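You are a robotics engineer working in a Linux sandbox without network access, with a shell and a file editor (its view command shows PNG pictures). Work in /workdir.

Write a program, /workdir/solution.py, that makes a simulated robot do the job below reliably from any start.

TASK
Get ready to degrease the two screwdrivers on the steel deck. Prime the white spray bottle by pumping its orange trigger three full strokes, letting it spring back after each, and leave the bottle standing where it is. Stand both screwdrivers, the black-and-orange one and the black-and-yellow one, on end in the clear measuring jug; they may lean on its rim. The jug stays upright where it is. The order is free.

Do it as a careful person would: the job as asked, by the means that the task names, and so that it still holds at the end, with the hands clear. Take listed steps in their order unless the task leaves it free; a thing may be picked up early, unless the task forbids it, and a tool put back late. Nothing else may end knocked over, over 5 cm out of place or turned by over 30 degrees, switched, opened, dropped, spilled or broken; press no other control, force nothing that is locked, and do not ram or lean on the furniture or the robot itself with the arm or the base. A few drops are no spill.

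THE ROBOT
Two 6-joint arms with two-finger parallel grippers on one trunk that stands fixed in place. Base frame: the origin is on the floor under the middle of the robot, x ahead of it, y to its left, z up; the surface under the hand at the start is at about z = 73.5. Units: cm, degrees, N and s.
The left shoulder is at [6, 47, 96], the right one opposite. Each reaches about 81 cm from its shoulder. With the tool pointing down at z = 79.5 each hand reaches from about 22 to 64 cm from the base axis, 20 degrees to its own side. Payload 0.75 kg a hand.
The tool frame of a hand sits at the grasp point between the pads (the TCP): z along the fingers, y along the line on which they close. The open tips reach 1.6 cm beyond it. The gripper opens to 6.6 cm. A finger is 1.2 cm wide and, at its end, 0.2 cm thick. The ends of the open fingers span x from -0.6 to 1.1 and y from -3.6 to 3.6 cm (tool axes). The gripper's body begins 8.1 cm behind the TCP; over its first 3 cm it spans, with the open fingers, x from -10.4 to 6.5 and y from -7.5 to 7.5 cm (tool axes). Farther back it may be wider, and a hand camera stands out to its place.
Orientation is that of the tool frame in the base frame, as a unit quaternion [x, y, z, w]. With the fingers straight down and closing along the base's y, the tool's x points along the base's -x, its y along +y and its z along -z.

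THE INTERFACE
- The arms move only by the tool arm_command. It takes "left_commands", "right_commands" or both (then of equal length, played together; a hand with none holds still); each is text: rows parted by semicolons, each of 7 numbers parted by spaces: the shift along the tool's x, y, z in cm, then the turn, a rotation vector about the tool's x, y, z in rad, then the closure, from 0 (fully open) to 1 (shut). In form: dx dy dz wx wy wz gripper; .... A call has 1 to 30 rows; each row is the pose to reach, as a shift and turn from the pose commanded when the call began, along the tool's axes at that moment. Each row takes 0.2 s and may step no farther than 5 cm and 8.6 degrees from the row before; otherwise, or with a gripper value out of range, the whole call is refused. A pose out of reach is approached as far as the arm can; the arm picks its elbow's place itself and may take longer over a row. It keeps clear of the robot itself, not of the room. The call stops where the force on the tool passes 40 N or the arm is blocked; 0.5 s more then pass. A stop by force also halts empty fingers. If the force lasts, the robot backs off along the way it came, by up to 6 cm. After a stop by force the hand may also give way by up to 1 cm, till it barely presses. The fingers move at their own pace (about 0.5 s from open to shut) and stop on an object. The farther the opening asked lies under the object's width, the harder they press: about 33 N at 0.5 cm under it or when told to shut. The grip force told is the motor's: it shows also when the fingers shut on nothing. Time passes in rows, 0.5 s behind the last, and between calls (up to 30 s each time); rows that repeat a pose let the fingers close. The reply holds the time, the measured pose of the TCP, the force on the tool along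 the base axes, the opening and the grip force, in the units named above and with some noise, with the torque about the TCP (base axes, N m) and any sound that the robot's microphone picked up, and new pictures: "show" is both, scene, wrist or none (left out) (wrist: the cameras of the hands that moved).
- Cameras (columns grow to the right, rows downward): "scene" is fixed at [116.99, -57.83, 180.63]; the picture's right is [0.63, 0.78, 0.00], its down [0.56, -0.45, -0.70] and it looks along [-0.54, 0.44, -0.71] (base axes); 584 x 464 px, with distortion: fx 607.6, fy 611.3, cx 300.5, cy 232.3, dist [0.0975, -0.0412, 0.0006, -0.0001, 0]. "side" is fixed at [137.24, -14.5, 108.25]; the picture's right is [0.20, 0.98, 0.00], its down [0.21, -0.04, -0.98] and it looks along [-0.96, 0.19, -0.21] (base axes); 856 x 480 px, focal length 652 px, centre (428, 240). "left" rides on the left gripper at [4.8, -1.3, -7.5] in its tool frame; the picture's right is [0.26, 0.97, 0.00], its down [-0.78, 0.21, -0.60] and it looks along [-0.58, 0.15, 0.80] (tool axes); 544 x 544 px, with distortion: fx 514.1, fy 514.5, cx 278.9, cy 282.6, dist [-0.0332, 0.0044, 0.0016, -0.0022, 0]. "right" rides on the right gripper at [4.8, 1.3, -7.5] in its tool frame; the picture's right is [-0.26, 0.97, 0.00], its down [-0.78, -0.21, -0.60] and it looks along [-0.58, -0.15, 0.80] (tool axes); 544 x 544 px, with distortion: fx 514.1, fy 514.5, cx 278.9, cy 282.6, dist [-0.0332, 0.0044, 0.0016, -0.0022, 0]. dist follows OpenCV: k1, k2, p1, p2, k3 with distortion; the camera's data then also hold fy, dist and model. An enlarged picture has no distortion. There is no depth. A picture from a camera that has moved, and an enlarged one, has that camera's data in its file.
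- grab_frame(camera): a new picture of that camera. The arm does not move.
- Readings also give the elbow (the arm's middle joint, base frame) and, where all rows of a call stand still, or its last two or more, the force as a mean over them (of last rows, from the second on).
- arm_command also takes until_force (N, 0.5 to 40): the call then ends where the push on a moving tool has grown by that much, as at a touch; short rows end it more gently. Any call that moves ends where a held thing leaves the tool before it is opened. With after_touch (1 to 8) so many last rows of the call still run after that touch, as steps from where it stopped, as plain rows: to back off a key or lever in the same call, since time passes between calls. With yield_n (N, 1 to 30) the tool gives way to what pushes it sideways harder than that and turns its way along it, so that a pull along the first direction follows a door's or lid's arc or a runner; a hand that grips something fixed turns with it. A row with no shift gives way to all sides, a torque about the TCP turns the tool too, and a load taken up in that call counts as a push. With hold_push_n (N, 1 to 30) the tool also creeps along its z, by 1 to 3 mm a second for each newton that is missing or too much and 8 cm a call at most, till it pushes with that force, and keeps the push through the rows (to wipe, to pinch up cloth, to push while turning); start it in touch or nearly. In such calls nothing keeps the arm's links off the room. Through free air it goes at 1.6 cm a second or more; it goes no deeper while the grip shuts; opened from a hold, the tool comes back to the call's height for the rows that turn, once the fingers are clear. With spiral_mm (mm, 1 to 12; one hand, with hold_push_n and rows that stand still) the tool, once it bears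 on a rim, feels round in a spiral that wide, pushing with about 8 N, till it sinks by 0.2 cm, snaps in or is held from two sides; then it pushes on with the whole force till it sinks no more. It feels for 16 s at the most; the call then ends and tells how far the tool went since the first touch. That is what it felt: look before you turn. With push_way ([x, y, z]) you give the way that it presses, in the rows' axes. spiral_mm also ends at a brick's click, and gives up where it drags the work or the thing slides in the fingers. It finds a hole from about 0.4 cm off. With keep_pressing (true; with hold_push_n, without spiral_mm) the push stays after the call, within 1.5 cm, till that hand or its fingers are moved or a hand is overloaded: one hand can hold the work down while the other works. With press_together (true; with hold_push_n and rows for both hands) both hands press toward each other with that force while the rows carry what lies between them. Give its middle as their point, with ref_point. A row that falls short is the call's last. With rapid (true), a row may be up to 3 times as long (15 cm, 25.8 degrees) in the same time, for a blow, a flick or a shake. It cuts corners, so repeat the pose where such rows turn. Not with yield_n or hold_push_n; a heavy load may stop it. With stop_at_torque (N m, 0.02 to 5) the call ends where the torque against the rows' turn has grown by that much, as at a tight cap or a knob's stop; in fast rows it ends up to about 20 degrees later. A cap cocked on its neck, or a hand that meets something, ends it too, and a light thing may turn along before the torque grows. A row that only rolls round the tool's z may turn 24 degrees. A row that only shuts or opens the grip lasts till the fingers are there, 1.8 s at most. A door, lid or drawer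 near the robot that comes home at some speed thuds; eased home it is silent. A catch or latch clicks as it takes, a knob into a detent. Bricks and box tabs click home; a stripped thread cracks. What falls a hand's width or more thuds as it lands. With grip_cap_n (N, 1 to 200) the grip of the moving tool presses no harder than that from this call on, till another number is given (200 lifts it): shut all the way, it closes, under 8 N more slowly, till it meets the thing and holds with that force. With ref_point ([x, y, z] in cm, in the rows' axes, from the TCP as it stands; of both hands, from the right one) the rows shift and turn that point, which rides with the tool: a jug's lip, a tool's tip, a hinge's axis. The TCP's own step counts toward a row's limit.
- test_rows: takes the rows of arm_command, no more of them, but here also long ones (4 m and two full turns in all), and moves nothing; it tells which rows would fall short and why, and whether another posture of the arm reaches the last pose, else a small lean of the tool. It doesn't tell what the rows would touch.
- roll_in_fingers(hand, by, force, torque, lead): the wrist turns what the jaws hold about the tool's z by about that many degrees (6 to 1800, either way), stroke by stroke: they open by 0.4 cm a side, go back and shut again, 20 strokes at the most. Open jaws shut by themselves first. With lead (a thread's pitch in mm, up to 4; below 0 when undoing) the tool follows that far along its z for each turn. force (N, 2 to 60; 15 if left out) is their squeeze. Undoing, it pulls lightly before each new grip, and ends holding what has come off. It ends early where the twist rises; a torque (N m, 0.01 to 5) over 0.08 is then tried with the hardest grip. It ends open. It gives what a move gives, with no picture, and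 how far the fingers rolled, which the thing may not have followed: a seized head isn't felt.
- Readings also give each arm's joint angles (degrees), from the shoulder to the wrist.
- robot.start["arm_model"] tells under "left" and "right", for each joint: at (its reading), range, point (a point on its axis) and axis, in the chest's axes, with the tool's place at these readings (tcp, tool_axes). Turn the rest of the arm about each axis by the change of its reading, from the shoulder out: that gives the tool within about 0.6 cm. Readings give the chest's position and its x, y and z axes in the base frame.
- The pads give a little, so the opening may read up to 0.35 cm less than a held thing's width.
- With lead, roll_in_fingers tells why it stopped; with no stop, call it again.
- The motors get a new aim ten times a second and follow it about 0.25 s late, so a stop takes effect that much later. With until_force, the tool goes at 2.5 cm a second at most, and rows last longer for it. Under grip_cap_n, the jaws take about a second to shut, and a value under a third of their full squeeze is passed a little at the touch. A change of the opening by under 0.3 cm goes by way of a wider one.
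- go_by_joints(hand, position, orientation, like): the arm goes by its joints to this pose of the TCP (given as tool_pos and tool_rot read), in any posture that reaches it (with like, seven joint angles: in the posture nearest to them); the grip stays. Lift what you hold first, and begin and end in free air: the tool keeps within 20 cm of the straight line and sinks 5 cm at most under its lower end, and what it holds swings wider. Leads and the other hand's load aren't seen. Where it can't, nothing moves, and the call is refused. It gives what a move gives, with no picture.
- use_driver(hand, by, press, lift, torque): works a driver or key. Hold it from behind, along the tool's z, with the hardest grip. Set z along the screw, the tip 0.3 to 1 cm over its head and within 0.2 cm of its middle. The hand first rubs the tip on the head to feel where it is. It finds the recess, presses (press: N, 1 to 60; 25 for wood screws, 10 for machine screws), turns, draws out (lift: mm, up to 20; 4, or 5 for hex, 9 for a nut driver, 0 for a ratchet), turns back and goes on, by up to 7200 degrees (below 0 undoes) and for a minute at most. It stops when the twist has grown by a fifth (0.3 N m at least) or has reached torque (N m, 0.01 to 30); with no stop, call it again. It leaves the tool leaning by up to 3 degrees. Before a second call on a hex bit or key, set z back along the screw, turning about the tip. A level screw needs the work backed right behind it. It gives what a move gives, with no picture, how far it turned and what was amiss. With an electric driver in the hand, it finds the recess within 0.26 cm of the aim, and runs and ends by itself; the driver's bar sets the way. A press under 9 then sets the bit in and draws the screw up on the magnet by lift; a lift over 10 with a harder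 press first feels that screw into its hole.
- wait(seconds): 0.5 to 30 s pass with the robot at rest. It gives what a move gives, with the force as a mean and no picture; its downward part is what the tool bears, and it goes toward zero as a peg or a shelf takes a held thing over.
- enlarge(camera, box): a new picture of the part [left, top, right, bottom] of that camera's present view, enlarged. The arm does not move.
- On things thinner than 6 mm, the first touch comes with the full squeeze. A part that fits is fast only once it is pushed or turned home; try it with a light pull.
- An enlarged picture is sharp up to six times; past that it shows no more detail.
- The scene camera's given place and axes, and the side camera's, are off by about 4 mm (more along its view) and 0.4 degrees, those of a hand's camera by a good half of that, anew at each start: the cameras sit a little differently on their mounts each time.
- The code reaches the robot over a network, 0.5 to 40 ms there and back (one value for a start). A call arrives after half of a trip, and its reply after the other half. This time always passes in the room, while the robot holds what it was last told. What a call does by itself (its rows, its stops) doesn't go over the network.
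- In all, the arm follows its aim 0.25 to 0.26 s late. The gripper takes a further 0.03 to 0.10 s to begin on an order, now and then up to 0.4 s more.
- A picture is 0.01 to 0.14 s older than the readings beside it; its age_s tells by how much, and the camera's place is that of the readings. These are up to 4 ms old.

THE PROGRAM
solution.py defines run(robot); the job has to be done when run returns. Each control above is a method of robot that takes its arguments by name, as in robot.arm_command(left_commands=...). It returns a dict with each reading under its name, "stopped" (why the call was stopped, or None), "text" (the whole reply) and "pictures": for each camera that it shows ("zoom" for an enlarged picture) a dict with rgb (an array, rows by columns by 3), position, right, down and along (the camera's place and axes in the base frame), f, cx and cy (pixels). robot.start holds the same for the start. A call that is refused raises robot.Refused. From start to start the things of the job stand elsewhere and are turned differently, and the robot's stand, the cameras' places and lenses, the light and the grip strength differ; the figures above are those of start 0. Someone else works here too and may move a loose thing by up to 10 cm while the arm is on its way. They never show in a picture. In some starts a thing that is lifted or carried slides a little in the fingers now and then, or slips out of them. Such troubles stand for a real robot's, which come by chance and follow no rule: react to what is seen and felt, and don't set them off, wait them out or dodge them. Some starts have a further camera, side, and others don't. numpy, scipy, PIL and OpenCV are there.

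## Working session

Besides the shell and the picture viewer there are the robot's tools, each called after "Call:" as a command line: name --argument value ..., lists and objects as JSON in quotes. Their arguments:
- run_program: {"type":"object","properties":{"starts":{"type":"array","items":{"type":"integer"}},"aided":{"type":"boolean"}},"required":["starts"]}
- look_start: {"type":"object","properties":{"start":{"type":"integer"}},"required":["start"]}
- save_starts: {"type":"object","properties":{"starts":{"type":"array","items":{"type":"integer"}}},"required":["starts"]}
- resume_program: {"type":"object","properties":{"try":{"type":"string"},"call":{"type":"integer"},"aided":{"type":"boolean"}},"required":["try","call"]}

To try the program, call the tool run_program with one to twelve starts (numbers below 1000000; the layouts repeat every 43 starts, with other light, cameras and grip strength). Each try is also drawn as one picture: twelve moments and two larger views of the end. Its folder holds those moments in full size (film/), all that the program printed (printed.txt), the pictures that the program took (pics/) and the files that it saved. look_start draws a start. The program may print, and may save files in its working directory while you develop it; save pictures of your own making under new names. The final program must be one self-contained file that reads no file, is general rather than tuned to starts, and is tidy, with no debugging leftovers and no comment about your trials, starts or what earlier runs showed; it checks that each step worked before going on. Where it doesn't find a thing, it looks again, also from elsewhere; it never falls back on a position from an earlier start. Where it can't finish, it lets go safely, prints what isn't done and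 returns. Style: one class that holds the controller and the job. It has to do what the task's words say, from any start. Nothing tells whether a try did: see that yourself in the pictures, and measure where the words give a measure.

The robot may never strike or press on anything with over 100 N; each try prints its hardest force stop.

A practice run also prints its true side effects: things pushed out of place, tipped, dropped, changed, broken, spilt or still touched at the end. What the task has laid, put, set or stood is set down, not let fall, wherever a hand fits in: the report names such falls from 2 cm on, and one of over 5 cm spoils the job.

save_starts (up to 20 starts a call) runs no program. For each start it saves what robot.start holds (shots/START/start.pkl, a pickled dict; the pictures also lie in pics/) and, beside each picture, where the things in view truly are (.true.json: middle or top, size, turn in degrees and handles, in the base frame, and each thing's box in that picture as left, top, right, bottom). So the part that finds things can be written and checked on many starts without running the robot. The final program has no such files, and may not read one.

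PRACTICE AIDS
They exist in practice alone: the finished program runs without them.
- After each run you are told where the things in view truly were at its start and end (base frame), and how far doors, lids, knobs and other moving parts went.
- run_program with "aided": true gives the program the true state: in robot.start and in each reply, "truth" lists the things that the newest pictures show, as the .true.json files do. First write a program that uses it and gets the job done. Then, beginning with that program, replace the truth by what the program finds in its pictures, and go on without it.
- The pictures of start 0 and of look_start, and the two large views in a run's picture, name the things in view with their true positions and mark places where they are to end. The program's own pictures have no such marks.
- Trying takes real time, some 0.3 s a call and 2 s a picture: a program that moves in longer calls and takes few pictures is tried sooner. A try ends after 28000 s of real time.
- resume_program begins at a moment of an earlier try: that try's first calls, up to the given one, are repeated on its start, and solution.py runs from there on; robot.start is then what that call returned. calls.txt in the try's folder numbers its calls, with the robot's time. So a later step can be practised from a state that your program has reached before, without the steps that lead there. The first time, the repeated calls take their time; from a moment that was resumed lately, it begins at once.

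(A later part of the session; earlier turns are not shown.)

Call:
run_program --starts '[46,47,50,51,53,54,55,57,58,61,62,66]' --aided true

```text
start 46: the program ran to its end; ended at 363 s after 291 calls; force stops 0; side effects: none; picture: runs/017_start46/film.png
truly, at the start (base frame, cm): spray bottle trigger middle [56.5, 12.1, 96.0], turned to -0.0 degrees (shut 0.0, open 20.0); cross screwdriver middle [63.0, -29.9, 75.0], turned -124.0 degrees; flat screwdriver middle [42.3, 5.2, 75.0], turned 92.0 degrees; measuring jug middle [58.5, -8.2, 80.7], turned -79.0 degrees; tape measure middle [51.3, -37.0, 76.8], turned 90.0 degrees
truly, at the end (base frame, cm): spray bottle trigger middle [57.2, 11.1, 96.0], turned to -0.0 degrees (shut 0.0, open 20.0); cross screwdriver middle [60.1, -9.6, 83.8], turned 130.0 degrees; jug top [59.0, -7.4, 73.9], turned -83.0 degrees; flat screwdriver middle [57.7, -9.1, 84.1], turned 68.0 degrees; tape measure middle [51.3, -37.0, 76.8], turned 90.0 degrees
truly, parts that move: spray bottle trigger turns from 0 (shut) to 20 (open) degrees: -0 at the start, -0 to 20 on the way, -0 at the end
#60 pick orange right m 29.4 way -1 tilt -15 roll 9 g -1.6 o 6.6
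#74 STOP stopped in row 8 (right hand): the held thing left the tool; the commanded pose is now the measured one
Trouble: the right arm was stopped: stopped in row 8 (right hand): the held thing left the tool; the commanded pose is now the measured one.
  (at #74 in stand)
Trouble: the orange screwdriver is not in the fingers.
  (at #74 in check_grip)
#83 pick orange right m 27.9 way -1 tilt -15 roll 9 g -1.6 o 6.6
Trouble: the orange screwdriver is not in the fingers.
  (at #96 in stand)
#105 pick orange right m -16.8 way -1 tilt -15 roll 0 g 1.2 o 5.4
#149 pick orange right m 34.8 way -1 tilt 15 roll 0 g -2.0 o 6.6
#206 pick yellow right m 33.2 way -1 tilt 15 roll -9 g -2.1 o 6.6
Trouble: the yellow screwdriver was lost from sight.
  (at #215 in stand)
#222 pick yellow right m 33.2 way -1 tilt 15 roll -9 g -2.1 o 6.6
Trouble: the yellow screwdriver is not where it was.
  (at #229 in stand)
#235 pick yellow left m 23.1 way -1 tilt -15 roll -17 g -1.5 o 5.4
Done.

start 47: the program ran to its end; ended at 209 s after 172 calls; force stops 0; side effects: none; picture: runs/017_start47/film.png
truly, at the start (base frame, cm): spray bottle trigger middle [51.5, 7.1, 96.0], turned to -0.0 degrees (shut 0.0, open 20.0); cross screwdriver middle [49.1, -47.0, 75.0], turned -88.0 degrees; flat screwdriver middle [36.5, -12.8, 75.0], turned -127.0 degrees; camera light switch middle [37.6, 71.6, 102.0], turned to 25.0 degrees (shut -25.0, open 25.0); measuring jug middle [54.6, -18.0, 80.7], turned 72.0 degrees; tape measure middle [41.5, -58.3, 76.8], turned 90.0 degrees
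truly, at the end (base frame, cm): spray bottle trigger middle [51.3, 6.4, 96.0], turned to -0.0 degrees (shut 0.0, open 20.0); cross screwdriver middle [54.3, -19.9, 82.9], turned 144.0 degrees; flat screwdriver middle [50.9, -18.3, 84.2], turned 34.0 degrees; tape measure middle [41.5, -58.3, 76.8], turned 90.0 degrees
truly, parts that move: spray bottle trigger turns from 0 (shut) to 20 (open) degrees: -0 at the start, -0 to 20 on the way, -0 at the end; camera light switch turns from -25 (shut) to 25 (open) degrees: 25 at the start, 25 to 25 on the way, 25 at the end
#14 searched ['bottle', 'jug', 'orange', 'yellow', 'tape m'] missing set()
#68 pick orange right m 35.1 way -1 tilt 15 roll 0 g -2.0 o 6.6
#122 pick yellow right m 31.8 way 1 tilt 0 roll 0 g -1.8 o 6.6
Done.

start 50: the program ran to its end; ended at 221 s after 190 calls; force stops 0; side effects: none; picture: runs/017_start50/film.png
truly, at the start (base frame, cm): spray bottle trigger middle [51.5, 12.1, 96.0], turned to -0.0 degrees (shut 0.0, open 20.0); cross screwdriver middle [39.7, -38.3, 75.0], turned 173.0 degrees; flat screwdriver middle [33.9, -11.8, 75.0], turned 99.0 degrees; measuring jug middle [57.6, -18.5, 80.7], turned 126.0 degrees; tape measure middle [41.5, -53.7, 76.8], turned 90.0 degrees; block battery middle [79.7, -38.3, 74.4], turned 90.0 degrees; block battery middle [79.8, -41.1, 74.4], turned 90.0 degrees; block battery middle [79.8, -43.9, 74.4], turned 90.0 degrees; block battery middle [82.0, -31.4, 74.4], turned 84.0 degrees; block battery middle [79.7, -46.7, 74.4], turned 90.0 degrees; block battery middle [82.3, -28.6, 74.4], turned 85.0 degrees
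truly, at the end (base frame, cm): spray bottle trigger middle [51.2, 11.5, 96.0], turned to -0.0 degrees (shut 0.0, open 20.0); cross screwdriver middle [60.2, -18.1, 83.7], turned -171.0 degrees; flat screwdriver middle [55.3, -19.8, 84.5], turned -27.0 degrees; tape measure middle [41.5, -53.7, 76.8], turned 90.0 degrees
truly, parts that move: spray bottle trigger turns from 0 (shut) to 20 (open) degrees: -0 at the start, -0 to 20 on the way, -0 at the end
#62 pick orange right m 34.0 way -1 tilt 15 roll 0 g -2.0 o 6.6
#119 pick yellow right m 35.0 way -1 tilt 15 roll 0 g -2.0 o 6.6
Trouble: the yellow screwdriver was lost from sight.
  (at #128 in stand)
#135 pick yellow right m 35.0 way -1 tilt 15 roll 0 g -2.0 o 6.6
Done.

start 51: the program ran to its end; ended at 183 s after 167 calls; force stops 0; side effects: none; picture: runs/017_start51/film.png
truly, at the start (base frame, cm): spray bottle trigger middle [51.5, 7.1, 96.0], turned to -0.0 degrees (shut 0.0, open 20.0); cross screwdriver middle [37.4, -30.5, 75.0], turned 73.0 degrees; flat screwdriver middle [37.3, -7.0, 75.0], turned -70.0 degrees; camera light switch middle [37.6, 71.6, 102.0], turned to 25.0 degrees (shut -25.0, open 25.0); tape measure middle [41.5, -52.2, 76.8], turned 90.0 degrees; measuring jug middle [57.2, -12.0, 80.7], turned -12.0 degrees; block battery middle [79.7, -43.3, 74.4], turned 90.0 degrees; block battery middle [79.8, -46.1, 74.4], turned 90.0 degrees; block battery middle [82.0, -36.4, 74.4], turned 84.0 degrees; block battery middle [79.8, -48.9, 74.4], turned 90.0 degrees; block battery middle [82.3, -33.6, 74.4], turned 85.0 degrees; block battery middle [82.5, -30.8, 74.4], turned 84.0 degrees; block battery middle [79.7, -51.7, 74.4], turned 90.0 degrees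; block battery middle [82.9, -28.0, 74.4], turned 84.0 degrees
truly, at the end (base frame, cm): spray bottle trigger middle [51.4, 6.1, 96.0], turned to -0.0 degrees (shut 0.0, open 20.0); cross screwdriver middle [55.5, -11.3, 82.9], turned -84.0 degrees; flat screwdriver middle [55.5, -14.9, 84.1], turned 121.0 degrees; camera light switch middle [37.6, 71.6, 102.0], turned to 25.0 degrees (shut -25.0, open 25.0); tape measure middle [41.5, -52.2, 76.8], turned 90.0 degrees
truly, parts that move: spray bottle trigger turns from 0 (shut) to 20 (open) degrees: -0 at the start, -0 to 20 on the way, -0 at the end; camera light switch turns from -25 (shut) to 25 (open) degrees: 25 at the start, 25 to 25 on the way, 25 at the end
#10 searched ['bottle', 'jug', 'orange', 'yellow', 'tape m'] missing set()
#60 pick orange right m 34.3 way -1 tilt 15 roll 0 g -2.0 o 6.6
#117 pick yellow right m 31.2 way -1 tilt 0 roll 0 g -1.8 o 6.6
Done.

start 53: the program ran to its end; ended at 190 s after 171 calls; force stops 0; side effects: none; picture: runs/017_start53/film.png
truly, at the start (base frame, cm): spray bottle trigger middle [51.5, 12.1, 96.0], turned to -0.0 degrees (shut 0.0, open 20.0); cross screwdriver middle [36.7, -32.9, 75.0], turned 168.0 degrees; flat screwdriver middle [40.1, -4.8, 75.0], turned -94.0 degrees; camera light switch middle [37.6, 76.6, 102.0], turned to 25.0 degrees (shut -25.0, open 25.0); measuring jug middle [56.1, -16.8, 80.7], turned 41.0 degrees; tape measure middle [41.5, -46.3, 76.8], turned 90.0 degrees
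truly, at the end (base frame, cm): spray bottle trigger middle [51.3, 11.3, 96.0], turned to -0.0 degrees (shut 0.0, open 20.0); cross screwdriver middle [55.4, -15.9, 83.6], turned -99.0 degrees; flat screwdriver middle [56.3, -20.6, 84.1], turned 151.0 degrees; tape measure middle [41.5, -46.3, 76.8], turned 90.0 degrees
truly, parts that move: spray bottle trigger turns from 0 (shut) to 20 (open) degrees: -0 at the start, -0 to 20 on the way, -0 at the end; camera light switch turns from -25 (shut) to 25 (open) degrees: 25 at the start, 25 to 25 on the way, 25 at the end
#62 pick orange right m 34.8 way -1 tilt 15 roll 0 g -2.0 o 6.6
#118 pick yellow right m 28.8 way -1 tilt -15 roll 0 g -1.6 o 6.6
Done.

start 54: the program ran to its end; ended at 212 s after 177 calls; force stops 0; side effects: none; picture: runs/017_start54/film.png
truly, at the start (base frame, cm): spray bottle trigger middle [51.5, 12.1, 96.0], turned to -0.0 degrees (shut 0.0, open 20.0); cross screwdriver middle [58.5, -27.2, 75.0], turned 95.0 degrees; flat screwdriver middle [37.9, 0.7, 75.0], turned 135.0 degrees; tape measure middle [46.5, -37.0, 76.8], turned 90.0 degrees; measuring jug middle [57.5, -3.8, 80.7], turned 65.0 degrees; spray bottle middle [51.5, 15.8, 87.0], turned 90.0 degrees
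truly, at the end (base frame, cm): spray bottle trigger middle [51.3, 11.1, 96.0], turned to -0.0 degrees (shut 0.0, open 20.0); cross screwdriver middle [57.8, -4.8, 82.9], turned 148.0 degrees; flat screwdriver middle [54.1, -5.7, 84.1], turned -29.0 degrees; camera light switch middle [37.6, 76.6, 102.0], turned to 25.0 degrees (shut -25.0, open 25.0); tape measure middle [46.5, -37.0, 76.8], turned 90.0 degrees
truly, parts that move: spray bottle trigger turns from 0 (shut) to 20 (open) degrees: -0 at the start, -0 to 20 on the way, -0 at the end; camera light switch turns from -25 (shut) to 25 (open) degrees: 25 at the start, 25 to 25 on the way, 25 at the end
#71 pick orange right m 34.3 way -1 tilt 15 roll 0 g -2.0 o 6.6
#126 pick yellow right m 30.6 way -1 tilt 0 roll -10 g -1.8 o 6.6
Done.

start 55: the program ran to its end; ended at 241 s after 208 calls; force stops 0; side effects: none; picture: runs/017_start55/film.png
truly, at the start (base frame, cm): spray bottle trigger middle [51.5, 12.1, 96.0], turned to -0.0 degrees (shut 0.0, open 20.0); cross screwdriver middle [52.2, -44.7, 75.0], turned 91.0 degrees; flat screwdriver middle [36.5, -26.8, 75.0], turned -73.0 degrees; tape measure middle [41.5, -49.1, 76.8], turned 90.0 degrees; measuring jug middle [55.9, -7.9, 80.7], turned -141.0 degrees; block battery middle [79.7, -38.3, 74.4], turned 90.0 degrees; block battery middle [79.8, -41.1, 74.4], turned 90.0 degrees; block battery middle [79.8, -43.9, 74.4], turned 90.0 degrees; block battery middle [82.0, -31.4, 74.4], turned 84.0 degrees
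truly, at the end (base frame, cm): spray bottle trigger middle [51.6, 11.7, 96.0], turned to -0.0 degrees (shut 0.0, open 20.0); cross screwdriver middle [54.8, -6.3, 83.7], turned -54.0 degrees; flat screwdriver middle [58.8, -9.4, 84.0], turned 109.0 degrees; tape measure middle [41.5, -49.1, 76.8], turned 90.0 degrees
truly, parts that move: spray bottle trigger turns from 0 (shut) to 20 (open) degrees: -0 at the start, -0 to 20 on the way, -0 at the end
#63 pick orange right m 34.6 way -1 tilt 15 roll 0 g -2.0 o 6.6
#119 pick yellow right m 35.2 way -1 tilt 15 roll 0 g -2.0 o 6.6
Trouble: the yellow screwdriver was lost from sight.
  (at #128 in stand)
#135 pick yellow right m 35.2 way -1 tilt 15 roll 0 g -2.0 o 6.6
Trouble: the yellow screwdriver is not where it was.
  (at #142 in stand)
#154 searched ['yellow', 'jug'] missing set()
#154 pick yellow right m 32.2 way -1 tilt 27 roll 8 g -2.4 o 6.6
Done.

start 57: the program ran to its end; ended at 220 s after 186 calls; force stops 0; side effects: none; picture: runs/017_start57/film.png
truly, at the start (base frame, cm): spray bottle trigger middle [51.5, 7.1, 96.0], turned to -0.0 degrees (shut 0.0, open 20.0); cross screwdriver middle [56.0, -30.7, 75.0], turned -6.0 degrees; flat screwdriver middle [37.6, -0.3, 75.0], turned -88.0 degrees; camera light switch middle [37.6, 71.6, 102.0], turned to 25.0 degrees (shut -25.0, open 25.0); tape measure middle [41.5, -37.6, 76.8], turned 90.0 degrees; measuring jug middle [55.8, -9.7, 80.7], turned 45.0 degrees; spray bottle middle [51.5, 10.7, 87.0], turned 90.0 degrees
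truly, at the end (base frame, cm): spray bottle trigger middle [51.2, 6.3, 96.0], turned to -0.0 degrees (shut 0.0, open 20.0); cross screwdriver middle [54.3, -7.9, 83.8], turned -120.0 degrees; jug top [54.7, -10.6, 73.9], turned 44.0 degrees; flat screwdriver middle [51.2, -10.9, 84.1], turned -34.0 degrees; tape measure middle [41.5, -37.6, 76.8], turned 90.0 degrees
truly, parts that move: spray bottle trigger turns from 0 (shut) to 20 (open) degrees: -0 at the start, -0 to 20 on the way, -0 at the end; camera light switch turns from -25 (shut) to 25 (open) degrees: 25 at the start, 25 to 25 on the way, 25 at the end
#14 searched ['bottle', 'jug', 'orange', 'yellow', 'tape m'] missing set()
#72 pick orange right m 33.9 way -1 tilt 0 roll 0 g -1.8 o 6.6
#130 pick yellow left m 34.1 way -1 tilt 27 roll 0 g -2.2 o 6.6
Done.

start 58: the program ran to its end; ended at 207 s after 174 calls; force stops 0; side effects: none; picture: runs/017_start58/film.png
truly, at the start (base frame, cm): spray bottle trigger middle [56.5, 17.1, 96.0], turned to -0.0 degrees (shut 0.0, open 20.0); cross screwdriver middle [41.7, -19.1, 75.0], turned 173.0 degrees; flat screwdriver middle [38.9, 1.3, 75.0], turned 110.0 degrees; spray bottle middle [56.5, 20.7, 87.0], turned 90.0 degrees; measuring jug middle [56.9, -2.5, 80.7], turned 136.0 degrees; tape measure middle [46.5, -34.8, 76.8], turned 90.0 degrees
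truly, at the end (base frame, cm): spray bottle trigger middle [56.2, 16.3, 96.0], turned to -0.0 degrees (shut 0.0, open 20.0); cross screwdriver middle [57.7, -3.3, 82.9], turned -62.0 degrees; flat screwdriver middle [58.0, -6.5, 84.1], turned 76.0 degrees; tape measure middle [46.5, -34.8, 76.8], turned 90.0 degrees
truly, parts that move: spray bottle trigger turns from 0 (shut) to 20 (open) degrees: -0 at the start, -0 to 20 on the way, -0 at the end
#14 searched ['bottle', 'jug', 'orange', 'yellow', 'tape m'] missing set()
#69 pick orange right m 33.9 way -1 tilt 0 roll 0 g -1.8 o 6.6
#123 pick yellow right m 34.5 way -1 tilt 15 roll 0 g -2.0 o 6.6
Done.

start 61: the program ran to its end; ended at 304 s after 239 calls; force stops 0; side effects: none; picture: runs/017_start61/film.png
truly, at the start (base frame, cm): spray bottle trigger middle [51.5, 7.1, 96.0], turned to -0.0 degrees (shut 0.0, open 20.0); cross screwdriver middle [53.4, -43.2, 75.0], turned 119.0 degrees; jug top [56.3, -18.8, 73.9], turned -84.0 degrees; flat screwdriver middle [36.5, -19.8, 75.0], turned 153.0 degrees; measuring jug middle [56.4, -20.3, 80.7], turned -84.0 degrees; tape measure middle [41.5, -54.3, 76.8], turned 90.0 degrees; spray bottle middle [51.5, 10.7, 87.0], turned 90.0 degrees
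truly, at the end (base frame, cm): spray bottle trigger middle [51.3, 6.5, 96.0], turned to -0.0 degrees (shut 0.0, open 20.0); cross screwdriver middle [58.1, -17.2, 83.8], turned -175.0 degrees; jug top [56.3, -18.8, 73.9], turned -84.0 degrees; flat screwdriver middle [54.0, -17.5, 84.1], turned -66.0 degrees; tape measure middle [41.5, -54.3, 76.8], turned 90.0 degrees
truly, parts that move: spray bottle trigger turns from 0 (shut) to 20 (open) degrees: -0 at the start, -0 to 20 on the way, -0 at the end
#12 searched ['bottle', 'jug', 'orange', 'yellow', 'tape m'] missing set()
#69 pick orange right m 34.2 way -1 tilt 15 roll -9 g -2.1 o 6.6
#83 STOP stopped in row 8 (right hand): the held thing left the tool; the commanded pose is now the measured one
Trouble: the right arm was stopped: stopped in row 8 (right hand): the held thing left the tool; the commanded pose is now the measured one.
  (at #83 in stand)
Trouble: the orange screwdriver is not in the fingers.
  (at #83 in check_grip)
#92 pick orange right m 34.2 way -1 tilt 15 roll -9 g -2.1 o 6.6
Trouble: the orange screwdriver was lost from sight.
  (at #102 in stand)
#110 pick orange right m 35.0 way -1 tilt 15 roll 0 g -2.0 o 6.6
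#123 STOP stopped in row 10 (right hand): the held thing left the tool; the commanded pose is now the measured one
Trouble: the right arm was stopped: stopped in row 10 (right hand): the held thing left the tool; the commanded pose is now the measured one.
  (at #123 in stand)
Trouble: the orange screwdriver is not in the fingers.
  (at #123 in check_grip)
#132 pick orange right m 36.1 way -1 tilt 15 roll -9 g -2.1 o 6.6
#183 pick yellow right m 33.5 way -1 tilt 0 roll -10 g -1.8 o 6.6
Done.

start 62: the program ran to its end; ended at 239 s after 202 calls; force stops 0; side effects: none; picture: runs/017_start62/film.png
truly, at the start (base frame, cm): spray bottle trigger middle [51.5, 7.1, 96.0], turned to -0.0 degrees (shut 0.0, open 20.0); cross screwdriver middle [56.5, -25.3, 75.0], turned -161.0 degrees; flat screwdriver middle [32.3, -13.3, 75.0], turned -96.0 degrees; camera light switch middle [37.6, 71.6, 102.0], turned to 25.0 degrees (shut -25.0, open 25.0); tape measure middle [41.5, -37.5, 76.8], turned 90.0 degrees; measuring jug middle [49.1, -7.2, 80.7], turned -100.0 degrees; spray bottle middle [51.5, 10.7, 87.0], turned 90.0 degrees
truly, at the end (base frame, cm): spray bottle trigger middle [51.4, 7.0, 96.0], turned to -0.0 degrees (shut 0.0, open 20.0); cross screwdriver middle [48.2, -3.7, 83.8], turned -74.0 degrees; flat screwdriver middle [47.7, -7.6, 83.9], turned 47.0 degrees; tape measure middle [41.5, -37.5, 76.8], turned 90.0 degrees
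truly, parts that move: spray bottle trigger turns from 0 (shut) to 20 (open) degrees: -0 at the start, -0 to 20 on the way, -0 at the end; camera light switch turns from -25 (shut) to 25 (open) degrees: 25 at the start, 25 to 25 on the way, 25 at the end
#62 pick orange right m 29.3 way 1 tilt -15 roll 0 g -1.6 o 6.6
#76 STOP stopped in row 14 (right hand): the held thing left the tool; the commanded pose is now the measured one
Trouble: the right arm was stopped: stopped in row 14 (right hand): the held thing left the tool; the commanded pose is now the measured one.
  (at #76 in stand)
Trouble: the orange screwdriver is not in the fingers.
  (at #76 in check_grip)
#85 pick orange right m 29.7 way -1 tilt -15 roll 0 g -1.6 o 6.6
#111 slid [ 0.1 -0.4  0.6] [-0.  7. -2.]
#148 pick yellow right m 33.1 way -1 tilt 0 roll 0 g -1.8 o 6.6
Done.

start 66: the program ran to its end; ended at 1031 s after 665 calls; force stops 1, the hardest at 40 N; side effects: jug was pushed out of place; picture: runs/017_start66/film.png
truly, at the start (base frame, cm): spray bottle trigger middle [51.5, 17.1, 96.0], turned to -0.0 degrees (shut 0.0, open 20.0); cross screwdriver middle [43.8, -36.7, 75.0], turned 0.0 degrees; jug top [59.1, -10.6, 73.9], turned 179.0 degrees; flat screwdriver middle [37.8, -25.3, 75.0], turned 25.0 degrees; tape measure middle [41.5, -48.2, 76.8], turned 90.0 degrees; spray bottle middle [51.5, 20.7, 87.0], turned 90.0 degrees; measuring jug middle [57.6, -10.6, 80.7], turned 179.0 degrees
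truly, at the end (base frame, cm): spray bottle trigger middle [51.6, 16.3, 96.0], turned to -0.0 degrees (shut 0.0, open 20.0); cross screwdriver middle [58.1, -17.9, 83.8], turned -39.0 degrees; flat screwdriver middle [51.5, -14.9, 84.3], turned -55.0 degrees; tape measure middle [41.5, -48.2, 76.8], turned 90.0 degrees; spray bottle middle [51.8, 20.0, 87.0], turned 87.0 degrees
truly, parts that move: spray bottle trigger turns from 0 (shut) to 20 (open) degrees: -0 at the start, -0 to 20 on the way, -0 at the end
le: the orange screwdriver is not in the fingers.
  (at #157 in stand)
#187 searched ['orange', 'jug'] missing {'orange screwdriver'}
Trouble: the orange screwdriver was not found.
  (at #187 in stand)
#214 searched ['orange', 'jug'] missing {'orange screwdriver'}
Trouble: the orange screwdriver was not found.
  (at #214 in stand)
#222 pick yellow right m 35.1 way -1 tilt 0 roll 0 g -1.8 o 6.6
#298 searched ['bottle', 'jug', 'orange', 'yellow'] missing {'orange screwdriver'}
Trouble: the orange screwdriver was not found.
  (at #298 in check_all)
#324 searched ['orange', 'jug'] missing {'orange screwdriver'}
Trouble: the orange screwdriver was not found.
  (at #324 in stand)
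#350 searched ['orange', 'jug'] missing {'orange screwdriver'}
Trouble: the orange screwdriver was not found.
  (at #350 in stand)
#376 searched ['orange', 'jug'] missing {'orange screwdriver'}
Trouble: the orange screwdriver was not found.
  (at #376 in stand)
#402 searched ['orange', 'jug'] missing {'orange screwdriver'}
Trouble: the orange screwdriver was not found.
  (at #402 in stand)
#428 searched ['orange', 'jug'] missing {'orange screwdriver'}
Trouble: the orange screwdriver was not found.
  (at #428 in stand)
#454 searched ['orange', 'jug'] missing {'orange screwdriver'}
Trouble: the orange screwdriver was not found.
  (at #454 in stand)
#481 searched ['bottle', 'jug', 'orange', 'yellow'] missing {'orange screwdriver'}
Trouble: the orange screwdriver was not found.
  (at #481 in check_all)
#507 searched ['orange', 'jug'] missing {'orange screwdriver'}
Trouble: the orange screwdriver was not found.
  (at #507 in stand)
#533 searched ['orange', 'jug'] missing {'orange screwdriver'}
Trouble: the orange screwdriver was not found.
  (at #533 in stand)
#559 searched ['orange', 'jug'] missing {'orange screwdriver'}
Trouble: the orange screwdriver was not found.
  (at #559 in stand)
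#585 searched ['orange', 'jug'] missing {'orange screwdriver'}
Trouble: the orange screwdriver was not found.
  (at #585 in stand)
#611 searched ['orange', 'jug'] missing {'orange screwdriver'}
Trouble: the orange screwdriver was not found.
  (at #611 in stand)
#637 searched ['orange', 'jug'] missing {'orange screwdriver'}
Trouble: the orange screwdriver was not found.
  (at #637 in stand)
#664 searched ['bottle', 'jug', 'orange', 'yellow'] missing {'orange screwdriver'}
Trouble: the orange screwdriver was not found.
  (at #664 in check_all)
Not done: the orange screwdriver is not seen standing in the jug.
```

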